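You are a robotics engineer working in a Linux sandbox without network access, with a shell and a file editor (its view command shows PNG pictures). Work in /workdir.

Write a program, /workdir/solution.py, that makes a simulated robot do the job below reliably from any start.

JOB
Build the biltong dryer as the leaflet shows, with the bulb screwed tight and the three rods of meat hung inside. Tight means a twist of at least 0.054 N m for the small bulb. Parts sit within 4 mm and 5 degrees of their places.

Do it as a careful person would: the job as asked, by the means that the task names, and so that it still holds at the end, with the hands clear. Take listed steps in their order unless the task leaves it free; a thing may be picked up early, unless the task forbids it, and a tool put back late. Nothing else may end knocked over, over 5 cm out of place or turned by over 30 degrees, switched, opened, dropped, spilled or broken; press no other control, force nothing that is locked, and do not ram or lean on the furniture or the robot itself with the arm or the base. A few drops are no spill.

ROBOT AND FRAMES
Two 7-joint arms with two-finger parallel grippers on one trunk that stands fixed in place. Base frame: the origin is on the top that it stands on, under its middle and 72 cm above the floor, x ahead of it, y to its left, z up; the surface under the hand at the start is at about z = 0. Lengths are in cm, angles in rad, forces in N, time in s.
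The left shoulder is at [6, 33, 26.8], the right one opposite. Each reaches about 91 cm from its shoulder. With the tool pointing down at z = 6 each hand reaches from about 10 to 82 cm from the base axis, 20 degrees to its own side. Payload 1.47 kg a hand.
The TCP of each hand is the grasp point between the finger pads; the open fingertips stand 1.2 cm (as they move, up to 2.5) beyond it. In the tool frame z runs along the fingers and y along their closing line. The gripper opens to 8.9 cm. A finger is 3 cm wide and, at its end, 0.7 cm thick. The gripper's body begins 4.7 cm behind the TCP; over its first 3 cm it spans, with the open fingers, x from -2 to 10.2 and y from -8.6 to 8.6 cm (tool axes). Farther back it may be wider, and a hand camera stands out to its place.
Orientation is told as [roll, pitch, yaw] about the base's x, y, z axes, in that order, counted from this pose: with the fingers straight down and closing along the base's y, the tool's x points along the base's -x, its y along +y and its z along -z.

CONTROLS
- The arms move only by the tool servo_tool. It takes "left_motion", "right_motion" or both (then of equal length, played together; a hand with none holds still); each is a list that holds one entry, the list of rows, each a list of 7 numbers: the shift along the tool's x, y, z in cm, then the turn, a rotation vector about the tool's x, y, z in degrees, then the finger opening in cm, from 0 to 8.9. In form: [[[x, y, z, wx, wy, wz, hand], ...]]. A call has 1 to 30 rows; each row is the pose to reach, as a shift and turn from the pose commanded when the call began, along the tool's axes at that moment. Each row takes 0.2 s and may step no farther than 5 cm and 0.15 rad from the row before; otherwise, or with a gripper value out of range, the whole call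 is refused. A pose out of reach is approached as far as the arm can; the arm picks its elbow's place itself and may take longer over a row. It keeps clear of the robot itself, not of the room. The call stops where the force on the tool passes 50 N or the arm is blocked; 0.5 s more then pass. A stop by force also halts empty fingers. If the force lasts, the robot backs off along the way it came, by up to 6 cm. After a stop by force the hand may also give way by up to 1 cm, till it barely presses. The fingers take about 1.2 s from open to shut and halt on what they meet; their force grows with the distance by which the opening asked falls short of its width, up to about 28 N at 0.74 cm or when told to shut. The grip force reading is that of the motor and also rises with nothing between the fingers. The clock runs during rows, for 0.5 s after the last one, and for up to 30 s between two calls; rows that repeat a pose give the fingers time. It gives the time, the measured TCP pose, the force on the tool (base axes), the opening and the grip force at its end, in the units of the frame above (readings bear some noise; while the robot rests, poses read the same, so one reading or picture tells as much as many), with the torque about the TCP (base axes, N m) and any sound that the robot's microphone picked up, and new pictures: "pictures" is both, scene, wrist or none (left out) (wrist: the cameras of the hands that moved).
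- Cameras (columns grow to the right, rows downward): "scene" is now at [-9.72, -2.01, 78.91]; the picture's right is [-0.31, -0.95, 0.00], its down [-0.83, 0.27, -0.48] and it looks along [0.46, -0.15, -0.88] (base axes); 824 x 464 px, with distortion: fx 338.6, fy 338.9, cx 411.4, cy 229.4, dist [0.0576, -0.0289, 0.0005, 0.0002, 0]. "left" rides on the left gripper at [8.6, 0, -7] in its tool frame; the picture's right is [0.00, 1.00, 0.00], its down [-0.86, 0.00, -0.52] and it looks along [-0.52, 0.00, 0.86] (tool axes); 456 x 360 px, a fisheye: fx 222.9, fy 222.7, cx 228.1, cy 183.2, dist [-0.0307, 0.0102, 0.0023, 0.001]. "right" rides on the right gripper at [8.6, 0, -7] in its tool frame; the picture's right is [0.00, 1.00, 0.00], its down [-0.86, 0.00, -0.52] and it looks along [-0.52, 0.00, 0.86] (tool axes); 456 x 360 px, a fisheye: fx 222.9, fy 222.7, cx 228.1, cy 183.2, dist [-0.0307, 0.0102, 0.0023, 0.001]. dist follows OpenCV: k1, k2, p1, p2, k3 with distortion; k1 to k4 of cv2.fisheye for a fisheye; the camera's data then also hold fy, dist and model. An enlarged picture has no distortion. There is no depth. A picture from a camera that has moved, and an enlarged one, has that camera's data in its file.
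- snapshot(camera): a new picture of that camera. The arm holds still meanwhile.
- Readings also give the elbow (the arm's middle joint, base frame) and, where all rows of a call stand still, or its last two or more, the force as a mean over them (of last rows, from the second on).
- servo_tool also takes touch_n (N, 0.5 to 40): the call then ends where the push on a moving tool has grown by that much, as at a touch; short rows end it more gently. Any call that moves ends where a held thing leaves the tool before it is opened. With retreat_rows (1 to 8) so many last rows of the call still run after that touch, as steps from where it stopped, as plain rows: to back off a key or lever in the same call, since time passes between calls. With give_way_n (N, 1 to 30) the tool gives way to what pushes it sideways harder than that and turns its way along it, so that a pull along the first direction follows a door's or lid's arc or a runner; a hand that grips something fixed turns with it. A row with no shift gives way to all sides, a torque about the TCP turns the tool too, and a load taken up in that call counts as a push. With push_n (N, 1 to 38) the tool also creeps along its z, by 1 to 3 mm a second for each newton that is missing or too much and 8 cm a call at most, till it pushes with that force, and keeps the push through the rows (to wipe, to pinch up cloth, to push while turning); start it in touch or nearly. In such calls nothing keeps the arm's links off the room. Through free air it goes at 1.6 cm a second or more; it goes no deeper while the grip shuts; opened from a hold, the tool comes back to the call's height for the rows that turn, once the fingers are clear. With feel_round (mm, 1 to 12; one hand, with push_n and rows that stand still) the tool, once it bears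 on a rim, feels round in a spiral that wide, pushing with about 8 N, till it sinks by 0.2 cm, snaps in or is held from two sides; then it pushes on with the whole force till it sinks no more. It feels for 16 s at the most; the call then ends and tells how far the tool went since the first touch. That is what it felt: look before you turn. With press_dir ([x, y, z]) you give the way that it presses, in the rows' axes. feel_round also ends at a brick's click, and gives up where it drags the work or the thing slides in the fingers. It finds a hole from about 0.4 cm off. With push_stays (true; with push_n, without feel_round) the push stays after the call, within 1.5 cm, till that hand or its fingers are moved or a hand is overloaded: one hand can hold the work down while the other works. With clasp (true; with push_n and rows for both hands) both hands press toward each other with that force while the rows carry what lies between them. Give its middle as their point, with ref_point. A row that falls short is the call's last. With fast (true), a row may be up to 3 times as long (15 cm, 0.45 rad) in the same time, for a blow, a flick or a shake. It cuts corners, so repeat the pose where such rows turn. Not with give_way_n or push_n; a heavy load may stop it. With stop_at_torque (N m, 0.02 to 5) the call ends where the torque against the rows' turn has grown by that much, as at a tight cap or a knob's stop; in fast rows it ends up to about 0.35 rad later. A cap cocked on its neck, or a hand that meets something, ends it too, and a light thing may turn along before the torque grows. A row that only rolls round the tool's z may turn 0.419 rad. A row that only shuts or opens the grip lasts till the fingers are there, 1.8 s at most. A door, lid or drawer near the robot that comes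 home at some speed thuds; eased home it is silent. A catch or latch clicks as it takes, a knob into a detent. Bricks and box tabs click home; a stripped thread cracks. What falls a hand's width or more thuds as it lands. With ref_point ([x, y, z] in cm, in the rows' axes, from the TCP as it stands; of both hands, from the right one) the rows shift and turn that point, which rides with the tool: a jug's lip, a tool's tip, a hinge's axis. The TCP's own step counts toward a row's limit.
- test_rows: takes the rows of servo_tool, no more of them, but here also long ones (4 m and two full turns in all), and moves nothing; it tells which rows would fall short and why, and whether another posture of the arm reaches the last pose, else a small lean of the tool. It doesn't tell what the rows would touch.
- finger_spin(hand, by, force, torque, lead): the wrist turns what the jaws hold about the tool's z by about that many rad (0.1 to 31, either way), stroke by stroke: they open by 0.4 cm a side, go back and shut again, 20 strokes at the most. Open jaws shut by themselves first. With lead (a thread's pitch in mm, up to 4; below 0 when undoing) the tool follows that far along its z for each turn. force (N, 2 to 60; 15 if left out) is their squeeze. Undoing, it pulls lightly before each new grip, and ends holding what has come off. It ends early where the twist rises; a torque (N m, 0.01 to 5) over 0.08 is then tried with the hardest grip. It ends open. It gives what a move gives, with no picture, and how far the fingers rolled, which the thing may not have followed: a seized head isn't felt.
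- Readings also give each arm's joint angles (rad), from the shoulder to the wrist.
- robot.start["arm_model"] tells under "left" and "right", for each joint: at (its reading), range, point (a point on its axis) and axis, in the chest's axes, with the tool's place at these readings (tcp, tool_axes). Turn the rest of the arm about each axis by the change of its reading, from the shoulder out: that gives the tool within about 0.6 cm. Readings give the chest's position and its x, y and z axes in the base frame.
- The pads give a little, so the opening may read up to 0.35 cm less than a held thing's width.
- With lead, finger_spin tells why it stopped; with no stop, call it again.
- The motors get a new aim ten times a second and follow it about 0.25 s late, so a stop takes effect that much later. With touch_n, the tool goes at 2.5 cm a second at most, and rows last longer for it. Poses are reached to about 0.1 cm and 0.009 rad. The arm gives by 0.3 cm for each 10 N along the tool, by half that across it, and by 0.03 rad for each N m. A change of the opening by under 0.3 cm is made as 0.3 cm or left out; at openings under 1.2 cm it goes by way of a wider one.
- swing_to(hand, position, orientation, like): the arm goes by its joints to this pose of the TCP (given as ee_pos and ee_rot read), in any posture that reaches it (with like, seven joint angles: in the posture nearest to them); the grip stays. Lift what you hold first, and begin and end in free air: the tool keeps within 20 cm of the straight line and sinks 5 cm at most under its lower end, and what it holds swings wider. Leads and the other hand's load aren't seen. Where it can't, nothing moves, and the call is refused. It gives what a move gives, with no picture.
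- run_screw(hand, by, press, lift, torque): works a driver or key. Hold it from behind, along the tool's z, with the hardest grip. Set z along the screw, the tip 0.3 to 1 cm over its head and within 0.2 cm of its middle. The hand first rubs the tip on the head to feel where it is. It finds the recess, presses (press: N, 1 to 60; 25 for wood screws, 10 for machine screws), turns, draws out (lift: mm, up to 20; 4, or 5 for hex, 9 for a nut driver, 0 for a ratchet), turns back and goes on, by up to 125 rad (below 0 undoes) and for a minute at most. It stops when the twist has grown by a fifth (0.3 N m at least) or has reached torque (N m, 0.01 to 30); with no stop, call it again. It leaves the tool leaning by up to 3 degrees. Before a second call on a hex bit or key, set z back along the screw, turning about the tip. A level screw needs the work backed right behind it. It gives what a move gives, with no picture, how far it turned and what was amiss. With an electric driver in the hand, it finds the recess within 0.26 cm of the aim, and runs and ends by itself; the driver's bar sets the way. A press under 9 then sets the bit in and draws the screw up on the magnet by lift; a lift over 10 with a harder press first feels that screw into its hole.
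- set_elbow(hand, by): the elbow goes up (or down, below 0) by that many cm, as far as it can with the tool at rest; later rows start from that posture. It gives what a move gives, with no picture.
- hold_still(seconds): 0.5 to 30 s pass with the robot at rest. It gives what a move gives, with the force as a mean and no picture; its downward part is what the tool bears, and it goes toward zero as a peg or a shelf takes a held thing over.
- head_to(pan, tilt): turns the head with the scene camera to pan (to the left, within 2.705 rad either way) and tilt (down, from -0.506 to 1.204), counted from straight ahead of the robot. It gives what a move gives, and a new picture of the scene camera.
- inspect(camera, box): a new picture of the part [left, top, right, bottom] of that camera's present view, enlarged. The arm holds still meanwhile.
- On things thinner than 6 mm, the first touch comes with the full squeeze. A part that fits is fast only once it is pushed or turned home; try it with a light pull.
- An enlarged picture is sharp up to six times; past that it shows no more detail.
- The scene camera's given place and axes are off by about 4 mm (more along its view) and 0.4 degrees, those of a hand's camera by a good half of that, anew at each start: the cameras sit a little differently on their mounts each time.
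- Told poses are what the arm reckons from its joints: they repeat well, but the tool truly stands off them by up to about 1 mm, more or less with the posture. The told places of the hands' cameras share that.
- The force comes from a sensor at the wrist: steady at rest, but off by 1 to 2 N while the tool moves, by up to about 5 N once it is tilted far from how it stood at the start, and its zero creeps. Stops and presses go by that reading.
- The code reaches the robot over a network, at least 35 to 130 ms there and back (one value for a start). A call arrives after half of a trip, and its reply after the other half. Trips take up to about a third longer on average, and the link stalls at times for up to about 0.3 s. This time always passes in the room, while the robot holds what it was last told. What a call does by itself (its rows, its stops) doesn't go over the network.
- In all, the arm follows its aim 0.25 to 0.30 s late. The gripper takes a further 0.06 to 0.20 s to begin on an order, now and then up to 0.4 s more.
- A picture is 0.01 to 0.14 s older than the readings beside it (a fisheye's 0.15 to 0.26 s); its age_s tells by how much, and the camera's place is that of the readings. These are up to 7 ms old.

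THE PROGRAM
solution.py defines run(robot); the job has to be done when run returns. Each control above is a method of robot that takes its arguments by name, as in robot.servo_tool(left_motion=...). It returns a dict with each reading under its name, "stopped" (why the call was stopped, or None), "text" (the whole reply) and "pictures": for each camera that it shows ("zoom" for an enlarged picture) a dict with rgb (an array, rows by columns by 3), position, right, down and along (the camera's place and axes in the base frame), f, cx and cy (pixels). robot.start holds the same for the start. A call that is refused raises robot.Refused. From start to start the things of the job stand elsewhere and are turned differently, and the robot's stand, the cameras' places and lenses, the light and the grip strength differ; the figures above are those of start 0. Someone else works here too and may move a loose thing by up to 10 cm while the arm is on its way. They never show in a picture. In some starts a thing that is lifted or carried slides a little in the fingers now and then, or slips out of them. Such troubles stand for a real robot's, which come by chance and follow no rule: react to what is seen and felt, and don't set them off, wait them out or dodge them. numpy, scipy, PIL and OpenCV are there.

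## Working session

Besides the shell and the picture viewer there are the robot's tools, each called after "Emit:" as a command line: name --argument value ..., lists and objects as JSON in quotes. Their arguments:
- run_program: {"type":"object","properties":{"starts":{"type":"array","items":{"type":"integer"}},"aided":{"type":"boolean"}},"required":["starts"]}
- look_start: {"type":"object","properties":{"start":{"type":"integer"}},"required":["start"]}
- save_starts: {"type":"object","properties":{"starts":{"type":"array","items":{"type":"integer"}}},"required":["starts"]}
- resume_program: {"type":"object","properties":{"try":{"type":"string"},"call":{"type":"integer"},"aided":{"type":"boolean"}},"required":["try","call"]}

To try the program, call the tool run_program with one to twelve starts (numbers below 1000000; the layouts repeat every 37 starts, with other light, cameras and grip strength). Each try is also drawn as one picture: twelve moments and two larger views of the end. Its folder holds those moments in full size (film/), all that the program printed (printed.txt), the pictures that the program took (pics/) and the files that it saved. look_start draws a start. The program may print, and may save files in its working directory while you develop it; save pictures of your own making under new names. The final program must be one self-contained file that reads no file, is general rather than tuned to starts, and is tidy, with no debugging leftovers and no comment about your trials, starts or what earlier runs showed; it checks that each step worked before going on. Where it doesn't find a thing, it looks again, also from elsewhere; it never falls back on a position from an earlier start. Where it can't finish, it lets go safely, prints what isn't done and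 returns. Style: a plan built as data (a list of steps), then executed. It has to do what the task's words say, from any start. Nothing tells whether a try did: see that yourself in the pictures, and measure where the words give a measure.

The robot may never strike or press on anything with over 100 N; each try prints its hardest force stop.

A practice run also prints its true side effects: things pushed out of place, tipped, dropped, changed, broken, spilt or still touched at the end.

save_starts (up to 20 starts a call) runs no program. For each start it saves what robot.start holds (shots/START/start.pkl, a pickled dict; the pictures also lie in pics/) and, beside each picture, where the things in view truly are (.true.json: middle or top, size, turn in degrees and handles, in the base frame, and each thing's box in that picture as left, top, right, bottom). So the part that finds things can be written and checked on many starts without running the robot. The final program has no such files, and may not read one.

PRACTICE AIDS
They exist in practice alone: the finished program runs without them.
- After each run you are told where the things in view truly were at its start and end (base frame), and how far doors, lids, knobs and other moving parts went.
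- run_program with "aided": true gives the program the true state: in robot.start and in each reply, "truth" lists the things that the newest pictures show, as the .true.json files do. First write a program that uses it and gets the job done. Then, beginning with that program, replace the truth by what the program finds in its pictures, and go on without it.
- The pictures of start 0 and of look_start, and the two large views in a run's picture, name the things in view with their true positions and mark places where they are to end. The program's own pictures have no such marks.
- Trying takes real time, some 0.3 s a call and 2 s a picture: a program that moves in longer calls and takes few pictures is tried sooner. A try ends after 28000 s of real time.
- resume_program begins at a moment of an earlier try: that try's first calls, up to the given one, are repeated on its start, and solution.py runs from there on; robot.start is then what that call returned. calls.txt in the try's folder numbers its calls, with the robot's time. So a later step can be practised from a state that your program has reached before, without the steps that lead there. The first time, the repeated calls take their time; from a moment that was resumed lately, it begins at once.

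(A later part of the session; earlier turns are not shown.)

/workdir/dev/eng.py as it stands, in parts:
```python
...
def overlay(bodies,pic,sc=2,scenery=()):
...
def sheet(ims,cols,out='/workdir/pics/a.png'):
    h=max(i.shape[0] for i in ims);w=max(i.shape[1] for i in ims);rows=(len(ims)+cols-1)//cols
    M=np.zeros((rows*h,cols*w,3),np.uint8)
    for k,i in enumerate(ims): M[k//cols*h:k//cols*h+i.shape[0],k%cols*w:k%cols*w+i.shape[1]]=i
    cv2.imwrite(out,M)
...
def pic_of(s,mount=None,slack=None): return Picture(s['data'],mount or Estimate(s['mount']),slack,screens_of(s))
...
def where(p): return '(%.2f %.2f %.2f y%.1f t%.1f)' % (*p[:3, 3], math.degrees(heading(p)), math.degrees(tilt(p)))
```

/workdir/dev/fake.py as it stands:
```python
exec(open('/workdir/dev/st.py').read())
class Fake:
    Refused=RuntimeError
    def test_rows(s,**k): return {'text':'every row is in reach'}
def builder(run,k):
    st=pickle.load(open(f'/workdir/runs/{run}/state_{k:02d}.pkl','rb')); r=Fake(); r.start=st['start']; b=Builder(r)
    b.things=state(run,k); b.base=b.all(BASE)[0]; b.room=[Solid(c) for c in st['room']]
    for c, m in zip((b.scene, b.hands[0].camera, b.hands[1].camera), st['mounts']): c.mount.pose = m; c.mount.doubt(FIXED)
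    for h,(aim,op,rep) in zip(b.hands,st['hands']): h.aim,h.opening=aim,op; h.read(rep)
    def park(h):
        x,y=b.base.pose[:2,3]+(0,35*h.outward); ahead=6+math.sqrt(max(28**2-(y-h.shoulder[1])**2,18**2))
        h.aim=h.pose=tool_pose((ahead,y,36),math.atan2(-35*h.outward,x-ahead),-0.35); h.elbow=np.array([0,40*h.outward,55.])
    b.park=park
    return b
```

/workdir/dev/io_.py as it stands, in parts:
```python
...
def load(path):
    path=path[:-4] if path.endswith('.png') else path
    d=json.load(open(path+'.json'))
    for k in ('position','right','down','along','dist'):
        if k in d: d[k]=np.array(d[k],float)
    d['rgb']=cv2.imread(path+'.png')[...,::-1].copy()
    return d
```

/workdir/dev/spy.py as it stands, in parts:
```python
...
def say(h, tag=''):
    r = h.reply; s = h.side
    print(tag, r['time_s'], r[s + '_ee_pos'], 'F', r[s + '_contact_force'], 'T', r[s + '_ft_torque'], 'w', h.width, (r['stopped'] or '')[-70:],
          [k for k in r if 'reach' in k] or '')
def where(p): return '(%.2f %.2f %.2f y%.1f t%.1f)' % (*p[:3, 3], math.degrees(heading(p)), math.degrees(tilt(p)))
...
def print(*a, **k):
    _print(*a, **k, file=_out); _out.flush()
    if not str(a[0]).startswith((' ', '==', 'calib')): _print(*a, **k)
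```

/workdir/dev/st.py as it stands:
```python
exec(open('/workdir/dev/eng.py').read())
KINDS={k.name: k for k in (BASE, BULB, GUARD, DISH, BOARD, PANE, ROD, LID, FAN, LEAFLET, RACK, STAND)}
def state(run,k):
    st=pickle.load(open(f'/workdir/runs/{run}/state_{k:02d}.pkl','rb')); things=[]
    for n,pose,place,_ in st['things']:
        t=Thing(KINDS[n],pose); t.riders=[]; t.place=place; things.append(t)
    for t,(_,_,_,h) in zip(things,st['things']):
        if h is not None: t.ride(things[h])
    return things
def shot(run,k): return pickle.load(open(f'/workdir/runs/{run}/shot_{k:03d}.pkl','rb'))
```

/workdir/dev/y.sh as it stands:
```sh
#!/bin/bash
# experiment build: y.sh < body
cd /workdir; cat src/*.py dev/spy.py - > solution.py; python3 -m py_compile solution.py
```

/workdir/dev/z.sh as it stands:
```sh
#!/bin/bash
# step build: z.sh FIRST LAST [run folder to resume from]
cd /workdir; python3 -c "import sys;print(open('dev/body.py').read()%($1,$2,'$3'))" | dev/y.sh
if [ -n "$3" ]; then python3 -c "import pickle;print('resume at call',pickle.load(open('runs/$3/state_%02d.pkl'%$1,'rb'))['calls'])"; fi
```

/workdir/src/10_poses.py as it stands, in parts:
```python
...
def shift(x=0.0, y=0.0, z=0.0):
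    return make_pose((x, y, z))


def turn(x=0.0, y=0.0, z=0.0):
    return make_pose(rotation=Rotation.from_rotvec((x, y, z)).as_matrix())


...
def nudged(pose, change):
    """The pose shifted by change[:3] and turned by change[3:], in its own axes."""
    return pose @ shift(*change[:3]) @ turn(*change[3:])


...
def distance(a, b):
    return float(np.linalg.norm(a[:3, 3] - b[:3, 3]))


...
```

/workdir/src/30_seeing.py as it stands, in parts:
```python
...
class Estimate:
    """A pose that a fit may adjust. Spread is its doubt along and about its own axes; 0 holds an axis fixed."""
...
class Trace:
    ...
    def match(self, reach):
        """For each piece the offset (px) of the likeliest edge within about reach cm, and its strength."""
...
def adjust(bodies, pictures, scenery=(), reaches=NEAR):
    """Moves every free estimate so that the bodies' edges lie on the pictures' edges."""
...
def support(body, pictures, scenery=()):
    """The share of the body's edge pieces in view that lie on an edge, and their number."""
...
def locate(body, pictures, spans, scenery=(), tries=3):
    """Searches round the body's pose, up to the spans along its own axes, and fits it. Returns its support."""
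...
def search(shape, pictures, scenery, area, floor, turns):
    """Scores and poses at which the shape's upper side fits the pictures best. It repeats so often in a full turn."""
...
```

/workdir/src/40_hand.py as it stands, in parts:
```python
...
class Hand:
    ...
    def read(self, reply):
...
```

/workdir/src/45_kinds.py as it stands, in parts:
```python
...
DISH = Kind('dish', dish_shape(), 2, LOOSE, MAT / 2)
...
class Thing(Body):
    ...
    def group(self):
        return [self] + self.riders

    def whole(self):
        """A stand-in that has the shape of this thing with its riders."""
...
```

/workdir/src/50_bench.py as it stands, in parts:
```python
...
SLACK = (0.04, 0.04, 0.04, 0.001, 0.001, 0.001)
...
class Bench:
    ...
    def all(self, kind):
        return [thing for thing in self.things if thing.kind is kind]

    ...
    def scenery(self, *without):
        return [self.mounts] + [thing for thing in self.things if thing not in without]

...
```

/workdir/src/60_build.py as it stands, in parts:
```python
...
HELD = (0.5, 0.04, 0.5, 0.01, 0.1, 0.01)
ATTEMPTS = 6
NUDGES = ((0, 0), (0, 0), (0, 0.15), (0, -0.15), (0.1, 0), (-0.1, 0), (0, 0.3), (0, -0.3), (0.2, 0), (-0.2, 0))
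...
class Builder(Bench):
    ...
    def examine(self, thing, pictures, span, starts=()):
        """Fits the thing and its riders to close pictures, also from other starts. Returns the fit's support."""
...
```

```bash
cd /workdir && awk '/== step 7/,0' runs/022_start19/log.txt | grep -v "no reach" | cut -c1-170 | head -50; echo ----25; awk '/== step 12/,0' runs/022_start25/log.txt | cut -c1-170 | head -30; echo ---20;  awk '/== step 3/,/== step 4/' runs/022_start20/log.txt | cut -c1-170 | head -24
```

```text
== step 7 slide the near pane down its grooves calls 237 cpu 82
  take left (43.96 24.02 13.72 y89.0 t0.1) put (25.68 -13.44 15.47 y89.9 t0.0)
   examine rack 0.68 (38.76 24.09 -0.05 y-1.0 t0.1) -> (38.71 24.06 -0.07 y-1.0 t0.1) 102
   examine pane 0.80 (43.91 23.97 0.63 y-1.0 t0.1) -> (43.94 24.01 0.63 y-1.1 t0.5) 101
   examine pane 0.68 (43.94 24.01 0.63 y-1.1 t0.5) -> (43.97 24.03 0.62 y-1.1 t0.5) 104
   near 0.56
   gripped 476.6 [43.85, 23.93, 13.61] F [0.2, 0.2, -0.7] T [0.03, 0.07, 0.01] w 0.76  
   examine pane 0.78 (43.97 24.03 0.62 y-1.1 t0.5) -> (43.99 24.04 0.62 y-1.1 t0.7) 105
   stop 478.2 [43.85, 23.9, 28.15] F [0.1, -0.1, -0.8] T [0.03, 0.03, 0.01] w 0.0 e held thing left the tool; the commanded pose is now the measured one 
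SLIP pane (43.99 23.92 15.07 y-0.9 t0.6) 478.2
slide the near pane down its grooves: the pane slipped from the fingers
   cand pane 0.29 0.30 (40.78 38.06 -0.00 y89.2 t2.7)
   cand pane 0.27 0.29 (43.73 38.09 -0.17 y88.8 t1.8)
   cand pane 0.26 0.25 (45.74 37.98 0.04 y88.7 t2.2)
   cand pane 0.25 0.27 (44.08 37.59 1.79 y-94.9 t1.6)
   cand pane 0.24 0.29 (40.72 37.76 1.88 y-94.8 t2.0)
   cand pane 0.24 0.34 (39.59 37.45 1.56 y93.7 t11.1)
   cand pane 0.23 0.32 (34.52 38.19 0.18 y90.2 t1.0)
   cand pane 0.21 0.29 (36.13 36.96 2.62 y95.3 t11.3)
   cand pane 0.20 0.27 (56.05 21.25 -0.30 y178.7 t2.1)
   cand pane 0.19 0.31 (29.01 38.35 0.08 y88.0 t1.7)
   cand pane 0.18 0.31 (54.97 27.30 -0.32 y-0.2 t2.6)
  take left (40.54 38.62 13.06 y179.2 t2.7) put (25.68 -13.44 15.47 y89.9 t0.0)
   examine pane 0.37 0.36 0.39 (40.78 38.06 -0.00 y-90.8 t2.7) -> (41.41 38.07 0.55 y-90.7 t0.3) 112
   examine pane 0.49 (41.41 38.07 0.55 y-90.7 t0.3) -> (41.43 38.09 0.54 y-91.1 t0.5) 114
   near 0.34
   gripped 546.4 [41.49, 38.13, 13.61] F [0.2, -0.3, -0.5] T [0.05, 0.02, 0.02] w 0.0  
   failed 547.8 [41.49, 38.13, 13.6] F [0.2, -0.3, -0.5] T [0.05, 0.03, 0.01] w 2.8  
slide the near pane down its grooves: the pane was not where it had been
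   cand pane 0.25 0.26 (42.68 37.76 -0.09 y89.3 t2.9)
   cand pane 0.24 0.27 (45.95 38.12 -0.16 y89.3 t1.1)
   cand pane 0.24 0.30 (38.40 37.76 0.11 y90.0 t27.3)
   cand pane 0.23 0.29 (36.85 37.92 0.07 y86.4 t2.8)
   cand pane 0.23 0.33 (43.66 38.43 2.23 y-90.4 t0.4)
   cand pane 0.22 0.24 (40.65 38.00 -0.18 y89.4 t1.9)
   cand pane 0.22 0.28 (55.53 26.52 2.15 y3.6 t2.2)
   cand pane 0.22 0.25 (39.68 37.93 2.31 y88.3 t11.7)
   cand pane 0.22 0.27 (55.59 27.64 0.06 y177.0 t1.0)
   cand pane 0.21 0.22 (30.79 38.08 0.06 y87.1 t2.7)
   cand pane 0.21 0.34 (54.97 25.46 2.45 y174.9 t11.6)
   cand pane 0.21 0.38 (32.00 46.96 0.06 y90.0 t1.0)
   visit not possible right (30.71 -68.42 32.14 y180.0 t11.5)
   cand pane 0.26 0.31 (39.82 37.82 0.23 y89.6 t1.2)
   cand pane 0.25 0.47 (40.77 46.90 0.12 y89.9 t0.7)
   cand pane 0.24 0.33 (38.49 -20.99 0.33 y177.4 t3.1)
  take left (40.75 47.07 13.20 y179.9 t0.7) put (25.68 -13.44 15.47 y89.9 t0.0)
   examine pane 0.29 0.29 0.27 (40.77 46.90 0.12 y-90.1 t0.7) -> (40.78 46.88 0.09 y-90.0 t1.0) 144
   failed 699.5 [40.64, 47.17, 21.11] F [0.1, -0.4, -0.3] T [0.05, 0.02, 0.01] w 2.76  
slide the near pane down its grooves: the pane was not where it had been
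   cand pane 0.28 0.37 (40.49 47.00 0.10 y90.0 t1.0)
----25
== step 12 set the fan in the collar calls 381 cpu 110
  take left (17.59 24.86 3.87 y149.4 t30.1) put (32.05 -3.05 20.47 y135.6 t29.8)
   examine fan 0.61 0.62 0.43 (17.51 24.75 0.27 y-0.0 t2.2) -> (17.55 24.81 0.04 y-0.0 t0.2) 171
   examine fan 0.87 (17.55 24.81 0.04 y-0.0 t0.2) -> (17.57 24.77 0.07 y-0.0 t0.3) 173
   near 0.86
   gripped 673.7 [17.56, 24.73, 3.67] F [0.3, 0.1, 0.0] T [-0.02, 0.04, 0.04] w 5.52  
   examine fan 0.82 (17.57 24.77 0.07 y-0.0 t0.3) -> (17.46 24.77 0.05 y-0.0 t0.2) 174
   stop 675.4 [17.49, 24.78, 17.53] F [0.3, 0.2, -0.3] T [-0.02, 0.07, 0.05] w 1.55 e held thing left the tool; the commanded pose is now the measured one 
SLIP fan (17.52 24.75 13.93 y0.3 t0.6) 675.4
set the fan in the collar: the fan slipped from the fingers
   cand fan 0.31 0.46 (15.13 25.68 0.75 y90.0 t25.0)
   cand fan 0.31 0.58 (15.84 25.88 0.22 y-0.0 t1.5)
   cand fan 0.30 0.45 (15.62 25.54 0.78 y107.7 t13.8)
   cand fan 0.23 0.41 (16.68 25.48 1.76 y92.4 t7.6)
  take left (15.93 25.85 3.83 y149.9 t31.3) put (32.05 -3.05 20.47 y135.6 t29.8)
   examine fan 0.65 0.91 0.62 (15.84 25.88 0.22 y-0.0 t1.5) -> (15.89 25.83 0.07 y-0.0 t0.3) 181
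   examine fan 0.93 (15.89 25.83 0.07 y-0.0 t0.3) -> (15.84 25.87 0.03 y0.0 t0.2) 183
   near 0.98
   gripped 716.1 [15.81, 25.88, 3.68] F [0.3, 0.0, -0.2] T [0.02, 0.07, 0.04] w 5.61  
   examine fan 0.88 (15.84 25.87 0.03 y0.0 t0.2) -> (15.87 25.85 0.03 y0.0 t0.1) 184
   base 0.64 (31.87 -3.10 -0.04 y0.6 t0.0)
   sight (31.92 -3.10 -0.04 y0.6 t0.0) held 0.75 [ 0.108  0.004 -0.141 -0.005  0.012  0.003] ['0.65', '0.85', '0.00'] ['(32.06 -3.09 15.14 y0.6 t0.2)'] 185
   stop 726.7 [31.94, -2.99, 20.48] F [0.3, -0.2, 0.0] T [0.04, 0.04, 0.04] w 5.61 ommanded pose now lies on the row's line, as far along as the tool got 
   lowered to 0.04 (0, 0)
   base 0.76 (31.93 -3.02 -0.03 y0.5 t0.0)
   examine fan 0.71 0.71 (32.07 -3.02 16.92 y-14.2 t0.0) -> (32.00 -3.02 16.93 y-14.2 t0.4) 190
   placed [-0.067 -0.017  0.011  0.007 -0.     0.   ]
== end calls 432
---20
== step 3 set the right dish in its pocket calls 121 cpu 56
  take left (23.16 50.06 3.95 y-86.2 t0.8) put (31.37 -12.54 4.47 y177.2 t0.1)
   examine dish 0.47 0.48 0.47 (20.50 49.84 0.48 y-86.2 t0.8) -> (20.33 49.89 0.15 y-87.0 t3.9) 50
   examine dish 0.48 (20.33 49.89 0.15 y-87.0 t3.9) -> (20.01 49.73 0.05 y-88.2 t5.6) 52
   near 0.54
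   gripped 307.9 [23.08, 49.92, 3.35] F [0.9, 1.4, 2.4] T [-0.06, -0.02, 0.03] w 0.27  
   examine dish 0.53 (20.01 49.73 0.05 y-88.2 t5.6) -> (19.93 49.73 0.10 y-89.4 t7.5) 53
   base 0.73 (31.89 -3.09 0.04 y-2.8 t0.1)
   sight (31.88 -3.10 0.04 y-2.9 t0.1) held 0.63 [ 0.056  0.005 -0.545 -0.005 -0.083  0.003] ['0.44', '0.70', '0.79'] [] 54
   stop 321.2 [31.47, -12.52, 4.88] F [-0.2, 0.2, 0.4] T [0.0, 0.05, 0.0] w 0.27 ommanded pose now lies on the row's line, as far along as the tool got 
   lowered to 0.93 (0, 0)
   base 0.72 (31.88 -3.10 0.04 y-2.9 t0.2)
   sight (31.84 -3.09 0.04 y-2.9 t0.2) held 0.64 [ 0.008  0.027 -0.014 -0.    -0.002 -0.002] ['0.52', '0.68', '0.70'] [] 57
   stop 325.8 [31.32, -12.56, 4.89] F [0.2, 0.1, 0.3] T [0.01, 0.06, 0.01] w 0.27 ommanded pose now lies on the row's line, as far along as the tool got 
   lowered to 0.94 (0, 0)
   base 0.73 (31.87 -3.10 0.04 y-2.8 t0.3)
   sight (31.88 -3.10 0.04 y-2.9 t0.3) held 0.66 [-0.004 -0.002 -0.035  0.     0.008 -0.002] ['0.51', '0.66', '0.75'] [] 60
   stop 330.6 [31.39, -12.41, 4.91] F [0.0, -0.2, 0.4] T [0.0, 0.02, 0.01] w 0.27 ommanded pose now lies on the row's line, as far along as the tool got 
   lowered to 0.97 (0, 0.15)
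   base 0.71 (31.89 -3.10 0.04 y-2.8 t0.3)
   sight (31.89 -3.10 0.04 y-2.9 t0.3) held 0.65 [ 0.02  -0.007  0.011  0.001  0.002 -0.001] ['0.55', '0.63', '0.71'] [] 63
   stop 335.6 [31.37, -12.63, 4.9] F [0.2, -0.1, 0.2] T [-0.02, 0.05, 0.02] w 0.27 ommanded pose now lies on the row's line, as far along as the tool got 
   lowered to 0.97 (0, -0.15)
   base 0.73 (31.87 -3.07 0.05 y-2.8 t0.3)
```

```bash
cd /workdir && for f in runs/0{18,19,20,21,22}_start*/log.txt; do grep -B4 "^SLIP" $f 2>/dev/null | grep "gripped\|stop \|SLIP" | cut -c1-70 | sed "s|^|$(echo $f | cut -c6-16) |"; done; echo; echo slides; for f in runs/0{21,22}_start*/log.txt; do python3 - $f <<'E'
import sys,re
step=None
for l in open(sys.argv[1]):
    if l.startswith('== step'): step=l[8:40].split(' calls')[0]
    m=re.search(r'held (\S+) \[([^\]]*)\]',l)
    if m:
        v=list(map(float,m.group(2).split()))
        if abs(v[2])>0.45 or abs(v[0])>0.45 or abs(v[4])>0.08: print(sys.argv[1][5:16],step,m.group(1),'x %.2f z %.2f ry %.3f'%(v[0],v[2],v[4]))
E
done
```

```text
021_start4/    gripped 307.1 [26.78, 34.97, 4.34] F [-0.5, 0.4, 1.3] T [0.07, 0.13
021_start4/    stop 309.4 [29.06, 33.48, 19.29] F [0.1, -0.3, -0.5] T [0.01, 0.01,
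021_start4/ SLIP dish (27.00 35.25 15.54 y50.3 t0.7) 0.087, -0.593, -0.515, 2.126,
021_start6/    gripped 312.0 [24.41, 23.93, 4.32] F [0.1, 0.3, 2.2] T [0.17, -0.06
021_start6/    stop 316.7 [29.52, 9.33, 16.1] F [0.1, -0.2, -0.1] T [0.02, 0.02, 0
021_start6/ SLIP dish (26.82 9.42 12.65 y88.2 t0.1)  [-0.108, -0.592, -0.646, 2.06
022_start16    gripped 276.7 [26.91, 27.4, 4.05] F [-0.9, 0.6, 2.6] T [-0.22, 0.05
022_start16    stop 278.2 [27.37, 26.85, 9.94] F [-0.4, 0.4, 0.1] T [-0.06, -0.05,
022_start16 SLIP dish (27.10 24.16 6.50 y-6.1 t0.3) 278.2
022_start19    gripped 476.6 [43.85, 23.93, 13.61] F [0.2, 0.2, -0.7] T [0.03, 0.0
022_start19    stop 478.2 [43.85, 23.9, 28.15] F [0.1, -0.1, -0.8] T [0.03, 0.03, 
022_start19 SLIP pane (43.99 23.92 15.07 y-0.9 t0.6) 478.2
022_start24    gripped 407.3 [32.67, 6.13, 5.8] F [0.3, -0.2, 0.2] T [0.04, 0.0, 0
022_start24    stop 410.2 [32.65, 6.83, 7.06] F [-0.1, -0.2, 0.3] T [0.01, -0.01, 
022_start24 SLIP dish (32.50 4.16 3.59 y177.0 t0.4) 410.2
022_start25    gripped 673.7 [17.56, 24.73, 3.67] F [0.3, 0.1, 0.0] T [-0.02, 0.04
022_start25    stop 675.4 [17.49, 24.78, 17.53] F [0.3, 0.2, -0.3] T [-0.02, 0.07,
022_start25 SLIP fan (17.52 24.75 13.93 y0.3 t0.6) 675.4

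slides
021_start10 2 set the left dish in its pocke 0.62 x -0.22 z 0.76 ry 0.006
021_start13 7 slide the near pane down its g 0.73 x 0.09 z 0.51 ry -0.001
021_start4/ 8 hang the far rod in its notche 0.74 x -0.10 z 0.91 ry -0.000
021_start6/ 2 set the left dish in its pocke 0.71 x 0.21 z 0.65 ry -0.042
021_start9/ 12 set the fan in the collar cal 0.72 x -0.03 z -0.39 ry 0.129
022_start16 0 screw in the bulb 0.68 x 0.14 z 0.03 ry -0.081
022_start20 3 set the right dish in its pock 0.63 x 0.06 z -0.55 ry -0.083
022_start23 3 set the right dish in its pock 0.38 x -1.08 z -0.01 ry 0.526
022_start23 3 set the right dish in its pock 0.58 x 0.62 z 0.96 ry -0.182
022_start24 1 set the guard over the bulb ca 0.65 x 0.13 z 0.53 ry 0.004
022_start24 2 set the left dish in its pocke 0.58 x -0.68 z 0.46 ry -0.018
022_start25 2 set the left dish in its pocke 0.68 x 0.02 z 0.69 ry -0.008
022_start25 9 hang the near rod in its notch 0.79 x 0.07 z 0.51 ry 0.002
```

```bash
cd /workdir && cat > dev/t16.py <<'E'
exec(open('/workdir/dev/fake.py').read())
run='022_start20'
b=builder(run,3)
d=[t for t in b.all(DISH) if t.place is None][0]
ims=[]
def show(k,pose):
    p=pic_of(shot(run,k)); d.pose=pose
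    ims.append(overlay([d],p,600/p.rgb.shape[1],b.scenery(d)))
pics=[pic_of(shot(run,k)) for k in (51,50)]
b.examine.__func__
for p in pics: p.number=0
b.examine(d,pics,1.0); P=d.pose
show(50,P); show(51,P); show(52,P)
for k in (54,55,56):
    s=shot(run,k); p=pic_of(s); ims.append(cv2.resize(p.rgb.astype(np.uint8)[...,::-1],None,fx=600/p.rgb.shape[1],fy=600/p.rgb.shape[1],interpolation=cv2.INTER_CUBIC))
sheet(ims,3)
E
python3 dev/t16.py
```

```text
   examine dish 0.51 (20.50 49.84 0.48 y-86.2 t0.8) -> (20.39 49.68 0.54 y-89.3 t3.9) 0
```

View /workdir/pics/a.png

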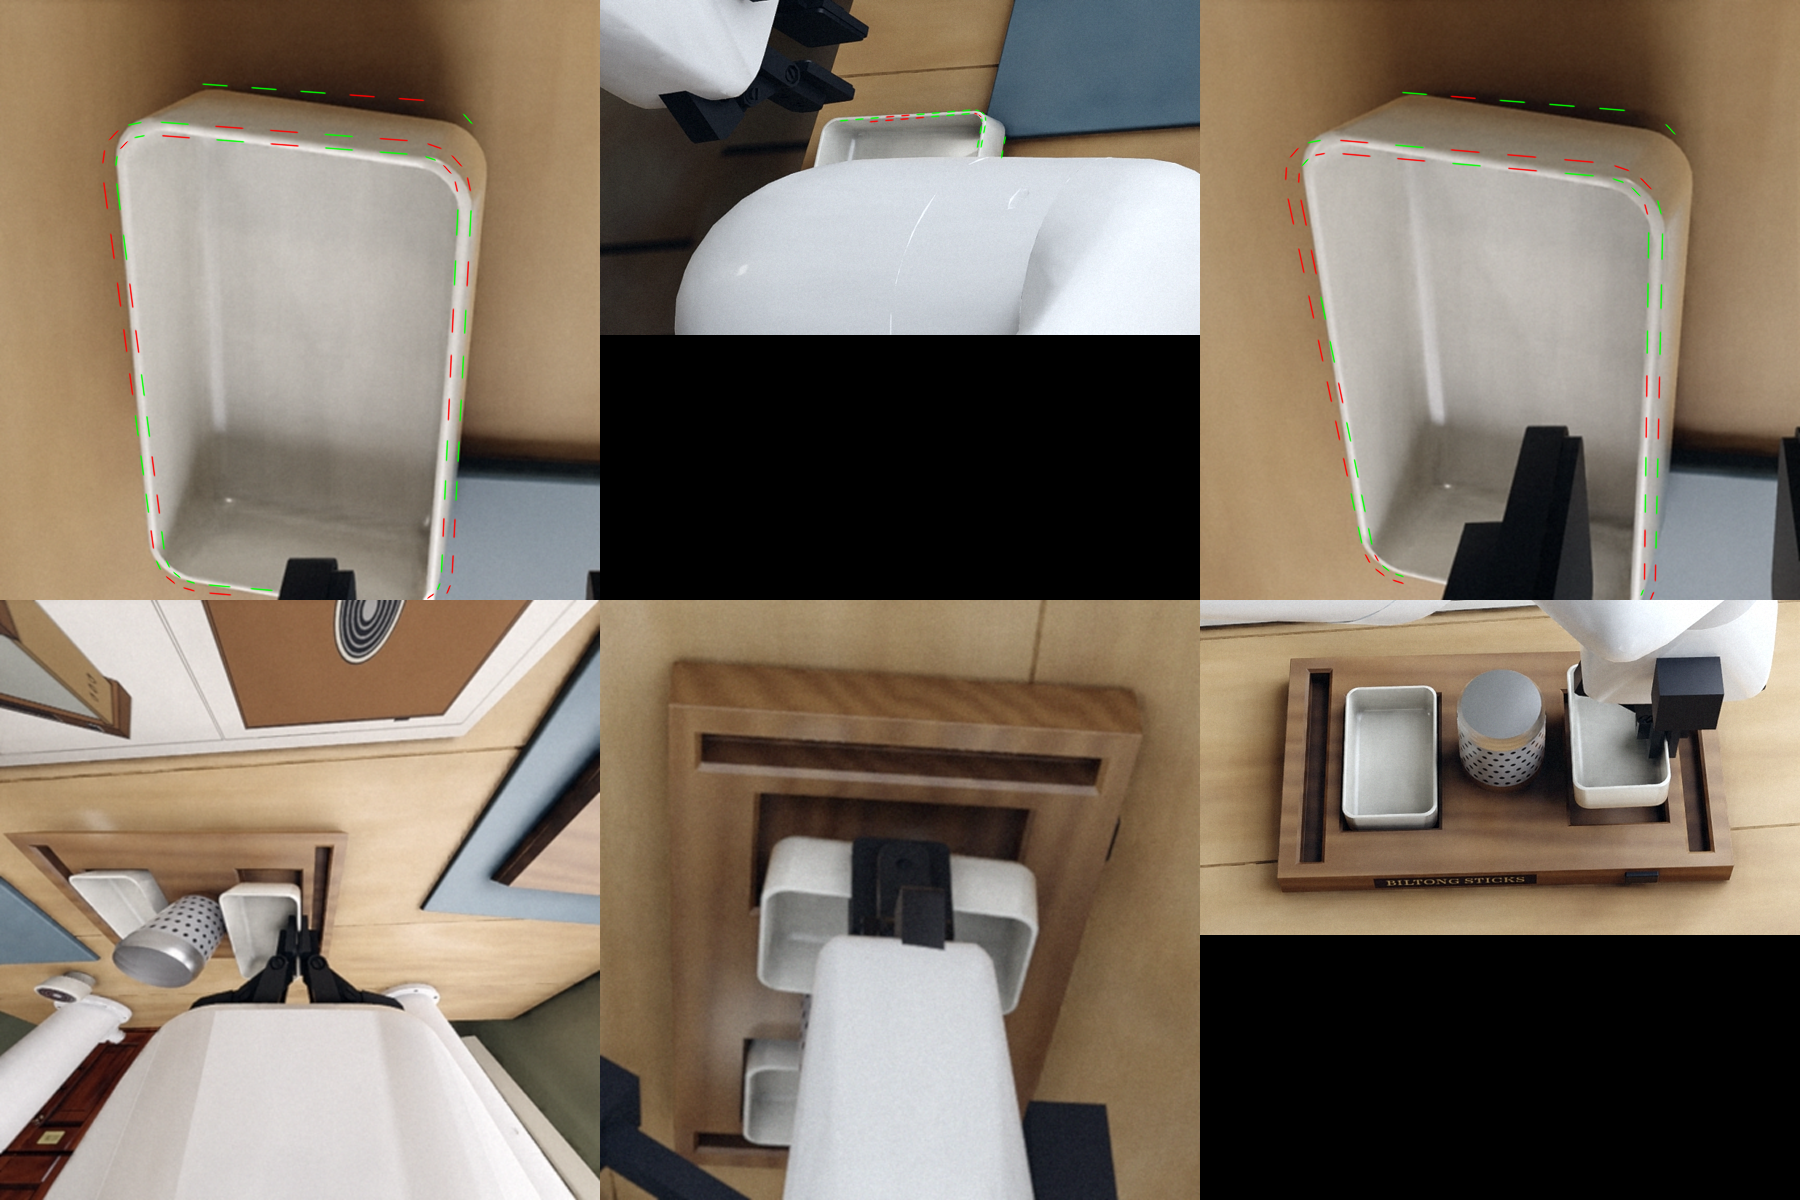

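```bash
cd /workdir && cat > dev/t19.py <<'E'
exec(open('/workdir/dev/fake.py').read())
import re,time
def P(s):
    x,y,z,a,t=map(float,re.match(r'\((\S+) (\S+) (\S+) y(\S+) t(\S+)\)',s).groups()); return shift(x,y,z)@turn(z=math.radians(a))
def cases(run,name):
    step=0
    for l in open(f'/workdir/runs/{run}/log.txt'):
        if l.startswith('== step'): step=int(l.split()[2])
        m=re.match(r'   examine (%s) (\S+) (\S+) (\S+) (\(.*?\)) -> (\(.*?\)) (\d+)'%name,l)
        if m: yield step,m.group(1),max(map(float,m.group(2,3,4))),P(m.group(5)),m.group(6),int(m.group(7))
def rating(body,pics,sc):
    s,n=support(body,pics,sc); return s*n/(n+12)
def hop(body,pics,sc,hops,size,reaches):
    rng=np.random.default_rng(0); best=rating(body,pics,sc),body.pose; hist=[]
    for k in range(hops):
        body.pose=nudged(best[1],rng.normal(size=6)*np.minimum(body.spread,size))
        adjust([body],pics,sc,reaches)
        r=rating(body,pics,sc)
        if r>best[0]+0.01: best=r,body.pose
        hist.append(best[0])
    body.pose=best[1]; return hist
if 't19' in sys.argv[0]:
  for run in sys.argv[2:]:
    for step,name,old,start,end,n in cases(run,sys.argv[1]):
        if old>0.8: continue
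        b=builder(run,step); th=min([t for t in b.things if t.kind.name==name],key=lambda t:distance(t.pose,start))
        pics=[pic_of(shot(run,n+1),None,Estimate(np.eye(4),SLACK)),pic_of(shot(run,n))]; sc=b.scenery(th)
        out=[]
        for size,reaches in (((.3,.3,.4,.08,.08,.04),(0.3,0.2,0.12,0.08,0.05,0.0)),((.2,.2,.3,.06,.06,.03),(0.15,0.1,0.06,0.03,0.0))):
            th.pose=start; seen=th.whole(); t=time.time()
            locate(seen,pics,(1,1,0,0,0,0),sc); h=hop(seen,pics,sc,24,np.array(size),reaches)
            out.append('%s %.0fs %s'%(' '.join('%.2f'%v for v in h[3::5]),time.time()-t,where(seen.pose)))
        print(run[4:],name,old,end,'\n     ','\n      '.join(out))
E
python3 dev/t19.py dish 022_start{20,23,35,25} > /tmp/a.txt & python3 dev/t19.py 'dish|fan' 022_start{15,17,21,22} > /tmp/b.txt; wait; cat /tmp/a.txt /tmp/b.txt
```

```text
start20 dish 0.78 (27.30 35.09 0.79 y-0.1 t0.1) 
      0.84 0.88 0.88 0.88 0.88 1s (27.31 35.07 0.81 y-0.1 t0.0)
      0.89 0.89 0.89 0.89 0.89 1s (27.31 35.08 0.81 y-0.1 t0.0)
start20 dish 0.48 (20.33 49.89 0.15 y-87.0 t3.9) 
      0.64 0.78 0.78 0.78 0.78 1s (20.57 49.62 0.48 y-91.5 t9.9)
      0.56 0.56 0.56 0.56 0.62 1s (20.43 49.79 0.62 y-90.4 t6.6)
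start20 dish 0.67 (19.89 49.35 -0.03 y-87.5 t4.0) 
      0.85 0.85 0.85 0.85 0.85 1s (20.18 49.53 0.44 y-87.4 t7.9)
      0.76 0.76 0.76 0.76 0.76 1s (20.23 49.51 0.57 y-87.4 t8.5)
start23 dish 0.54 (18.15 37.99 0.31 y1.7 t4.0) 
      0.61 0.61 0.61 0.61 0.61 1s (18.11 37.98 0.34 y1.8 t4.9)
      0.45 0.54 0.54 0.54 0.54 1s (18.03 37.97 0.29 y1.9 t4.8)
start35 dish 0.78 (6.96 18.06 -0.03 y79.9 t0.4) 
      0.78 0.78 0.78 0.78 0.78 1s (7.02 18.05 0.07 y79.9 t1.0)
      0.78 0.78 0.78 0.78 0.78 1s (6.96 18.06 -0.04 y79.9 t0.4)
start35 dish 0.53 (23.20 33.06 0.66 y1.5 t3.3) 
      0.75 0.75 0.75 0.75 0.75 1s (23.51 32.80 0.51 y1.3 t10.2)
      0.50 0.60 0.70 0.70 0.70 1s (23.45 32.71 0.50 y1.4 t12.8)
start25 dish 0.78 (24.32 45.88 0.67 y-73.6 t0.6) 
      0.78 0.78 0.78 0.78 0.78 1s (24.31 45.88 0.67 y-73.6 t0.6)
      0.78 0.78 0.78 0.78 0.78 1s (24.31 45.88 0.67 y-73.6 t0.6)
start25 dish 0.8 (33.44 47.81 0.59 y89.7 t7.7) 
      0.83 0.84 0.84 0.84 0.84 1s (33.45 47.81 0.59 y89.7 t7.4)
      0.75 0.75 0.75 0.86 0.86 1s (33.46 47.80 0.59 y89.7 t7.4)
start15 dish 0.72 (17.78 42.24 0.59 y5.0 t1.6) 
      0.86 0.86 0.86 0.86 0.86 2s (17.91 42.23 0.34 y5.1 t4.6)
      0.76 0.79 0.79 0.79 0.79 1s (17.86 42.20 0.30 y5.3 t4.5)
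start17 dish 0.79 (23.45 40.10 0.66 y0.4 t0.1) 
      0.79 0.79 0.79 0.79 0.79 2s (23.45 40.10 0.66 y0.4 t0.1)
      0.79 0.79 0.79 0.79 0.79 1s (23.45 40.10 0.66 y0.4 t0.1)
start21 dish 0.56 (23.78 38.55 0.43 y-17.2 t7.3) 
      0.61 0.61 0.61 0.61 0.61 1s (23.73 38.56 0.42 y-17.0 t7.7)
      0.43 0.50 0.50 0.50 0.50 1s (23.73 38.64 0.46 y-17.0 t6.2)
start22 dish 0.6 (18.51 34.31 0.27 y-54.0 t4.6) 
      0.61 0.63 0.63 0.63 0.67 1s (18.60 34.32 0.35 y-54.0 t4.8)
      0.63 0.63 0.63 0.63 0.63 1s (18.55 34.33 0.31 y-53.8 t4.9)
```

```bash
cd /workdir && python3 - <<'E'
s=open('dev/spy.py').read()
s=s.replace("[k for k in r if 'reach' in k] or '')","[str(v)[:200] for k, v in r.items() if 'reach' in k] or '', h.joints if any('reach' in k for k in r) else '')")
s=s.replace("(r['stopped'] or '')[-70:]","(r['stopped'] or '').split('): ')[-1][:40]")
open('dev/spy.py','w').write(s)
E
sed -i 's/^ATTEMPTS = 6/ATTEMPTS = 1/' src/60_build.py; dev/z.sh 3 4 022_start16; sed -i 's/^ATTEMPTS = 1/ATTEMPTS = 6/' src/60_build.py
```

```text
resume at call 148
```

Emit:
resume_program --try "022_start16" --call 148

```text
start 16: the program ran to its end; ended at 419 s after 22 calls; force stops 0; side effects: none; picture: runs/023_start16/film.png
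truly, at the start (base frame, cm): dryer base middle [31.0, -8.5, 2.2], turned -90.0 degrees; bulb guard middle [33.3, 37.1, 4.0], turned -91.0 degrees; drip dish middle [30.4, 46.1, 1.3], turned 108.0 degrees; end board middle [48.1, 28.0, 8.1], turned 180.0 degrees; window pane middle [39.5, 28.0, 7.4], turned -90.0 degrees; drip dish middle [26.6, 24.8, 2.0], turned -96.0 degrees; end board middle [52.7, 28.0, 8.1], turned 180.0 degrees; window pane middle [43.7, 28.0, 7.4], turned -90.0 degrees; rod of biltong middle [42.5, -46.2, 8.6], turned -90.0 degrees; rod of biltong middle [46.7, -46.1, 8.6], turned -90.0 degrees; rod of biltong middle [50.9, -46.1, 8.6], turned -90.0 degrees; dryer lid middle [29.1, -51.8, 2.3], turned -109.0 degrees; round fan middle [6.1, 18.9, 1.5], turned -134.0 degrees; small bulb middle [34.1, 24.0, 3.3], turned -90.0 degrees; panel rack middle [38.5, 28.0, 1.6], turned -90.0 degrees; biltong dryer leaflet middle [55.4, -9.4, 13.3], turned -91.0 degrees
truly, at the end (base frame, cm): dryer base middle [31.6, -8.2, 2.2], turned -92.0 degrees; bulb guard middle [31.8, -8.2, 5.7], turned -172.0 degrees; drip dish middle [30.4, 46.1, 1.3], turned 108.0 degrees; end board middle [48.1, 28.0, 8.1], turned 180.0 degrees; window pane middle [39.5, 28.0, 7.4], turned -90.0 degrees; drip dish middle [32.0, -1.3, 2.3], turned -92.0 degrees; end board middle [52.7, 28.0, 8.1], turned 180.0 degrees; window pane middle [43.7, 28.0, 7.4], turned -90.0 degrees; rod of biltong middle [42.5, -46.2, 8.6], turned -90.0 degrees; rod of biltong middle [46.7, -46.1, 8.6], turned -90.0 degrees; rod of biltong middle [50.9, -46.1, 8.6], turned -90.0 degrees; dryer lid middle [29.1, -51.8, 2.3], turned -109.0 degrees; round fan middle [6.1, 18.9, 1.5], turned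 -134.0 degrees; small bulb middle [31.8, -8.2, 5.5], turned -73.0 degrees; rod stand middle [37.5, -46.2, 7.1], turned -90.0 degrees; panel rack middle [38.5, 28.0, 1.6], turned -90.0 degrees
set the right dish in its pocket: the way to the dryer was blocked
GIVE UP 3 too many attempts have failed
```

```bash
cd /workdir && cut -c1-420 runs/023*/log.txt | tail -8; tail -25 runs/023*/calls.txt | tr '\n' ';'
```

```text
   near 0.79
   gripped 362.2 [29.55, 48.63, 3.43] F [-0.3, 0.7, 2.4] T [-0.22, 0.01, 0.01] w 0.33   
   examine dish 0.76 (30.39 46.01 -0.14 y17.7 t0.2) -> (30.38 46.00 -0.18 y18.0 t0.3) 4
   stop 370.4 [36.33, -12.51, 21.94] F [-0.2, 0.6, -0.5] T [-0.1, -0.02, 0.01] w 0.26  ['row 3 (row 3: joint 1 at its end (1 is at the shoulder); short by 3.6 cm and 0.122 rad)'] [3.06, -0.946, -1.566, 1.674, -0.955, 1.508, -1.34]
set the right dish in its pocket: the way to the dryer was blocked
GIVE UP 3 too many attempts have failed
   stop 408.2 [29.56, 48.6, 3.78] F [-0.3, 0.3, 0.5] T [-0.12, -0.09, 0.0] w 0.26 the force on the tool changed by as much  
   stop 409.3 [29.58, 48.64, 3.72] F [-0.8, 0.2, 1.7] T [-0.14, -0.17, -0.02] w 0.33 the force on the tool changed by as much  
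146 348.5 s inspect;147 348.6 s inspect;148 348.6 s inspect;149 349.4 s test_rows;150 354.9 s servo_tool;151 355.0 s inspect;152 355.0 s inspect;153 358.0 s servo_tool;154 358.0 s inspect;155 360.8 s servo_tool;156 362.2 s servo_tool;157 362.2 s inspect;158 362.5 s test_rows;159 369.0 s servo_tool;160 370.4 s servo_tool;161 370.4 s test_rows;162 401.4 s servo_tool;163 408.2 s servo_tool;164 409.3 s servo_tool;165 410.2 s servo_tool;166 411.6 s servo_tool;167 412.6 s servo_tool;168 412.6 s test_rows;169 417.2 s servo_tool;170 419.0 s servo_tool;
```

```bash
cd /workdir && python3 - <<'E'
import pickle,glob,numpy as np
st=pickle.load(open('runs/022_start16/state_00.pkl','rb'))
m=st['start']['arm_model']['left']
print({k:(v if k!='joints' else '') for k,v in m.items()} if isinstance(m,dict) else m)
for j in (m['joints'] if 'joints' in m else []): print(j)
for run in ('022_start16','022_start15','022_start22','022_start35','022_start36'):
    print(run)
    for f in sorted(glob.glob(f'runs/{run}/state_*.pkl'))[::1 if run.endswith('16') else 2]:
        st=pickle.load(open(f,'rb')); r=st['hands'][0][2]; q=st['hands'][1][2]
        print(' ',f[-6:-4],np.round(r['left_joint angles'],1),np.round(r['left_elbow']),'|',np.round(q['right_joint angles'],1))
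E
```

```text
{'at': [0.67579, -0.26826, -0.25517, 2.21465, -0.07208, 1.18822, -2.68519], 'range': [[-3.05433, 3.05433], [-2.02458, 2.05949], [-3.05433, 3.05433], [-0.05236, 3.15905], [-3.05433, 3.05433], [-1.65806, 3.10669], [-3.05433, 3.05433]], 'point': [[6.0, 33.0, 0.0], [6.0, 33.0, 0.0], [-0.06, 37.86, 28.26], [4.59, 35.83, 29.6], [35.95, 21.06, 23.97], [35.95, 21.06, 23.97], [42.77, 17.71, 14.27]], 'axis': [[0.0, 0.0, -1.0], [0.6255, 0.7803, 0.0], [0.2068, -0.1658, -0.9642], [0.4152, 0.9073, -0.0669], [-0.8327, 0.4087, 0.3737], [0.4406, 0.8977, -0.0001], [0.0005, -0.0002, 1.0]], 'slides': [False, False, False, False, False, False, False], 'tcp': [42.76, 17.72, -0.71], 'tool_axes': [[-1.0, -0.0001, 0.0005], [-0.0001, 1.0, 0.0002], [-0.0005, 0.0002, -1.0]]}
022_start16
  00 [ 0.3 -0.7 -0.2  2.3  0.2  1.5  1.6] [-8. 39. 52.] | [-0.1 -0.6 -0.4  2.1  0.1  1.7  1.1]
  01 [ 2.9 -0.9 -1.6  2.  -0.9  1.3 -1.4] [29. 34. 46.] | [-0.1 -0.6 -0.4  2.1  0.1  1.7  1.1]
  02 [ 1.4  0.1 -0.5  2.2  0.4  0.8  1.7] [10. 28. 56.] | [-0.1 -0.6 -0.4  2.1  0.1  1.7  1.1]
  03 [ 2.  -0.2 -1.1  2.4 -0.2  0.8  1. ] [11. 34. 56.] | [-0.1 -0.6 -0.4  2.1  0.1  1.7  1.1]
022_start15
  00 [ 0.6 -0.8 -0.5  2.2 -0.   1.6  1.6] [-7. 44. 51.] | [-0.3 -0.6 -0.1  2.2  0.2  1.7  1.1]
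  02 [ 1.9 -0.  -1.   2.2 -0.   0.9  0.9] [ 9. 30. 56.] | [-0.3 -0.6 -0.1  2.2  0.2  1.7  1.1]
  04 [ 2.3  0.3 -1.1  2.3 -0.5  0.6 -1.5] [ 2. 22. 54.] | [-0.3 -0.6 -0.1  2.2  0.2  1.7  1.1]
  06 [ 0.9 -0.4 -0.1  2.4 -0.1  1.2  0.7] [ 3. 38. 56.] | [-0.3 -0.6 -0.1  2.2  0.2  1.7  1.1]
  08 [ 1.1 -0.2 -0.   2.2 -0.   1.1 -0.6] [ 6. 34. 57.] | [-0.3 -0.6 -0.1  2.2  0.2  1.7  1.1]
  10 [ 0.2 -0.7 -0.3  2.2  0.2  1.6  1.5] [-8. 37. 53.] | [ 0.5 -0.2  0.3  2.1  0.2  1.4 -0.8]
  12 [ 0.2 -0.7 -0.3  2.2  0.2  1.6  1.5] [-8. 37. 53.] | [ 0.1 -0.3  0.6  2.2  0.2  1.3  0.7]
022_start22
  00 [ 0.5 -0.8 -0.3  2.3  0.1  1.5  1.8] [-8. 43. 51.] | [ 0.1 -0.6 -0.6  2.1 -0.   1.7  1.2]
  02 [ 0.9  0.9  0.4  0.9 -0.3  1.9  0.2] [21. 12. 41.] | [ 0.1 -0.6 -0.6  2.1 -0.   1.7  1.2]
  04 [ 1.6  0.5 -0.3  1.8 -0.5  0.8  1.6] [ 8. 15. 50.] | [ 0.1 -0.6 -0.6  2.1 -0.   1.7  1.2]
  06 [ 1.2 -0.1 -0.2  2.1 -0.   1.1  1. ] [ 7. 33. 56.] | [ 0.1 -0.6 -0.6  2.1 -0.   1.7  1.2]
  08 [ 1.4  0.1 -0.2  1.9  0.   1.2 -0.4] [ 9. 25. 55.] | [ 0.1 -0.6 -0.6  2.1 -0.   1.7  1.2]
  10 [ 0.6 -0.8 -0.3  2.4  0.1  1.4  2. ] [-7. 45. 51.] | [ 1.3 -0.5 -0.6  2.4 -0.1  1.4 -0.7]
  12 [ 0.6 -0.8 -0.3  2.4  0.1  1.4  2. ] [-7. 45. 51.] | [ 0.9 -0.6 -0.2  2.4 -0.1  1.3  0.2]
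022_start35
  00 [ 0.3 -0.8 -0.   2.4  0.3  1.5  1.7] [-10.  38.  51.] | [ 0.  -0.6 -0.7  2.1 -0.1  1.8  1. ]
  02 [ 1.   0.3  0.2  1.8 -0.1  1.   1.8] [13. 20. 53.] | [ 0.  -0.6 -0.7  2.1 -0.1  1.8  1. ]
  04 [ 1.4  0.6 -0.1  1.5 -0.2  1.  -1.7] [ 9. 12. 48.] | [ 0.  -0.6 -0.7  2.1 -0.1  1.8  1. ]
022_start36
  00 [-0.3 -0.5 -0.2  2.2  0.2  1.7  1.1] [-4. 31. 55.] | [-0.4 -0.6  0.1  2.2  0.4  1.7  1.2]
  02 [ 0.2 -0.1  0.5  2.2  0.2  1.2  0.4] [ 8. 30. 56.] | [-0.4 -0.6  0.1  2.2  0.4  1.7  1.2]
  04 [ 0.1  0.   0.8  2.3 -0.   0.8  1. ] [10. 29. 56.] | [-0.4 -0.6  0.1  2.2  0.4  1.7  1.2]
  06 [-0.2 -0.8  0.6  2.5  0.4  1.3  0.1] [-11.  26.  50.] | [-0.4 -0.6  0.1  2.2  0.4  1.7  1.2]
  08 [ 0.1 -0.6  0.7  2.4  0.4  1.3 -1. ] [-8. 32. 53.] | [-0.4 -0.6  0.1  2.2  0.4  1.7  1.2]
  10 [-0.9 -0.5  0.2  2.1  0.4  1.8  0.8] [ 0. 24. 54.] | [ 0.5  0.1  0.5  1.9  0.2  1.3 -0.7]
  12 [-0.9 -0.5  0.2  2.1  0.4  1.8  0.8] [ 0. 24. 54.] | [0.1 0.  0.8 1.9 0.3 1.3 1.3]
```

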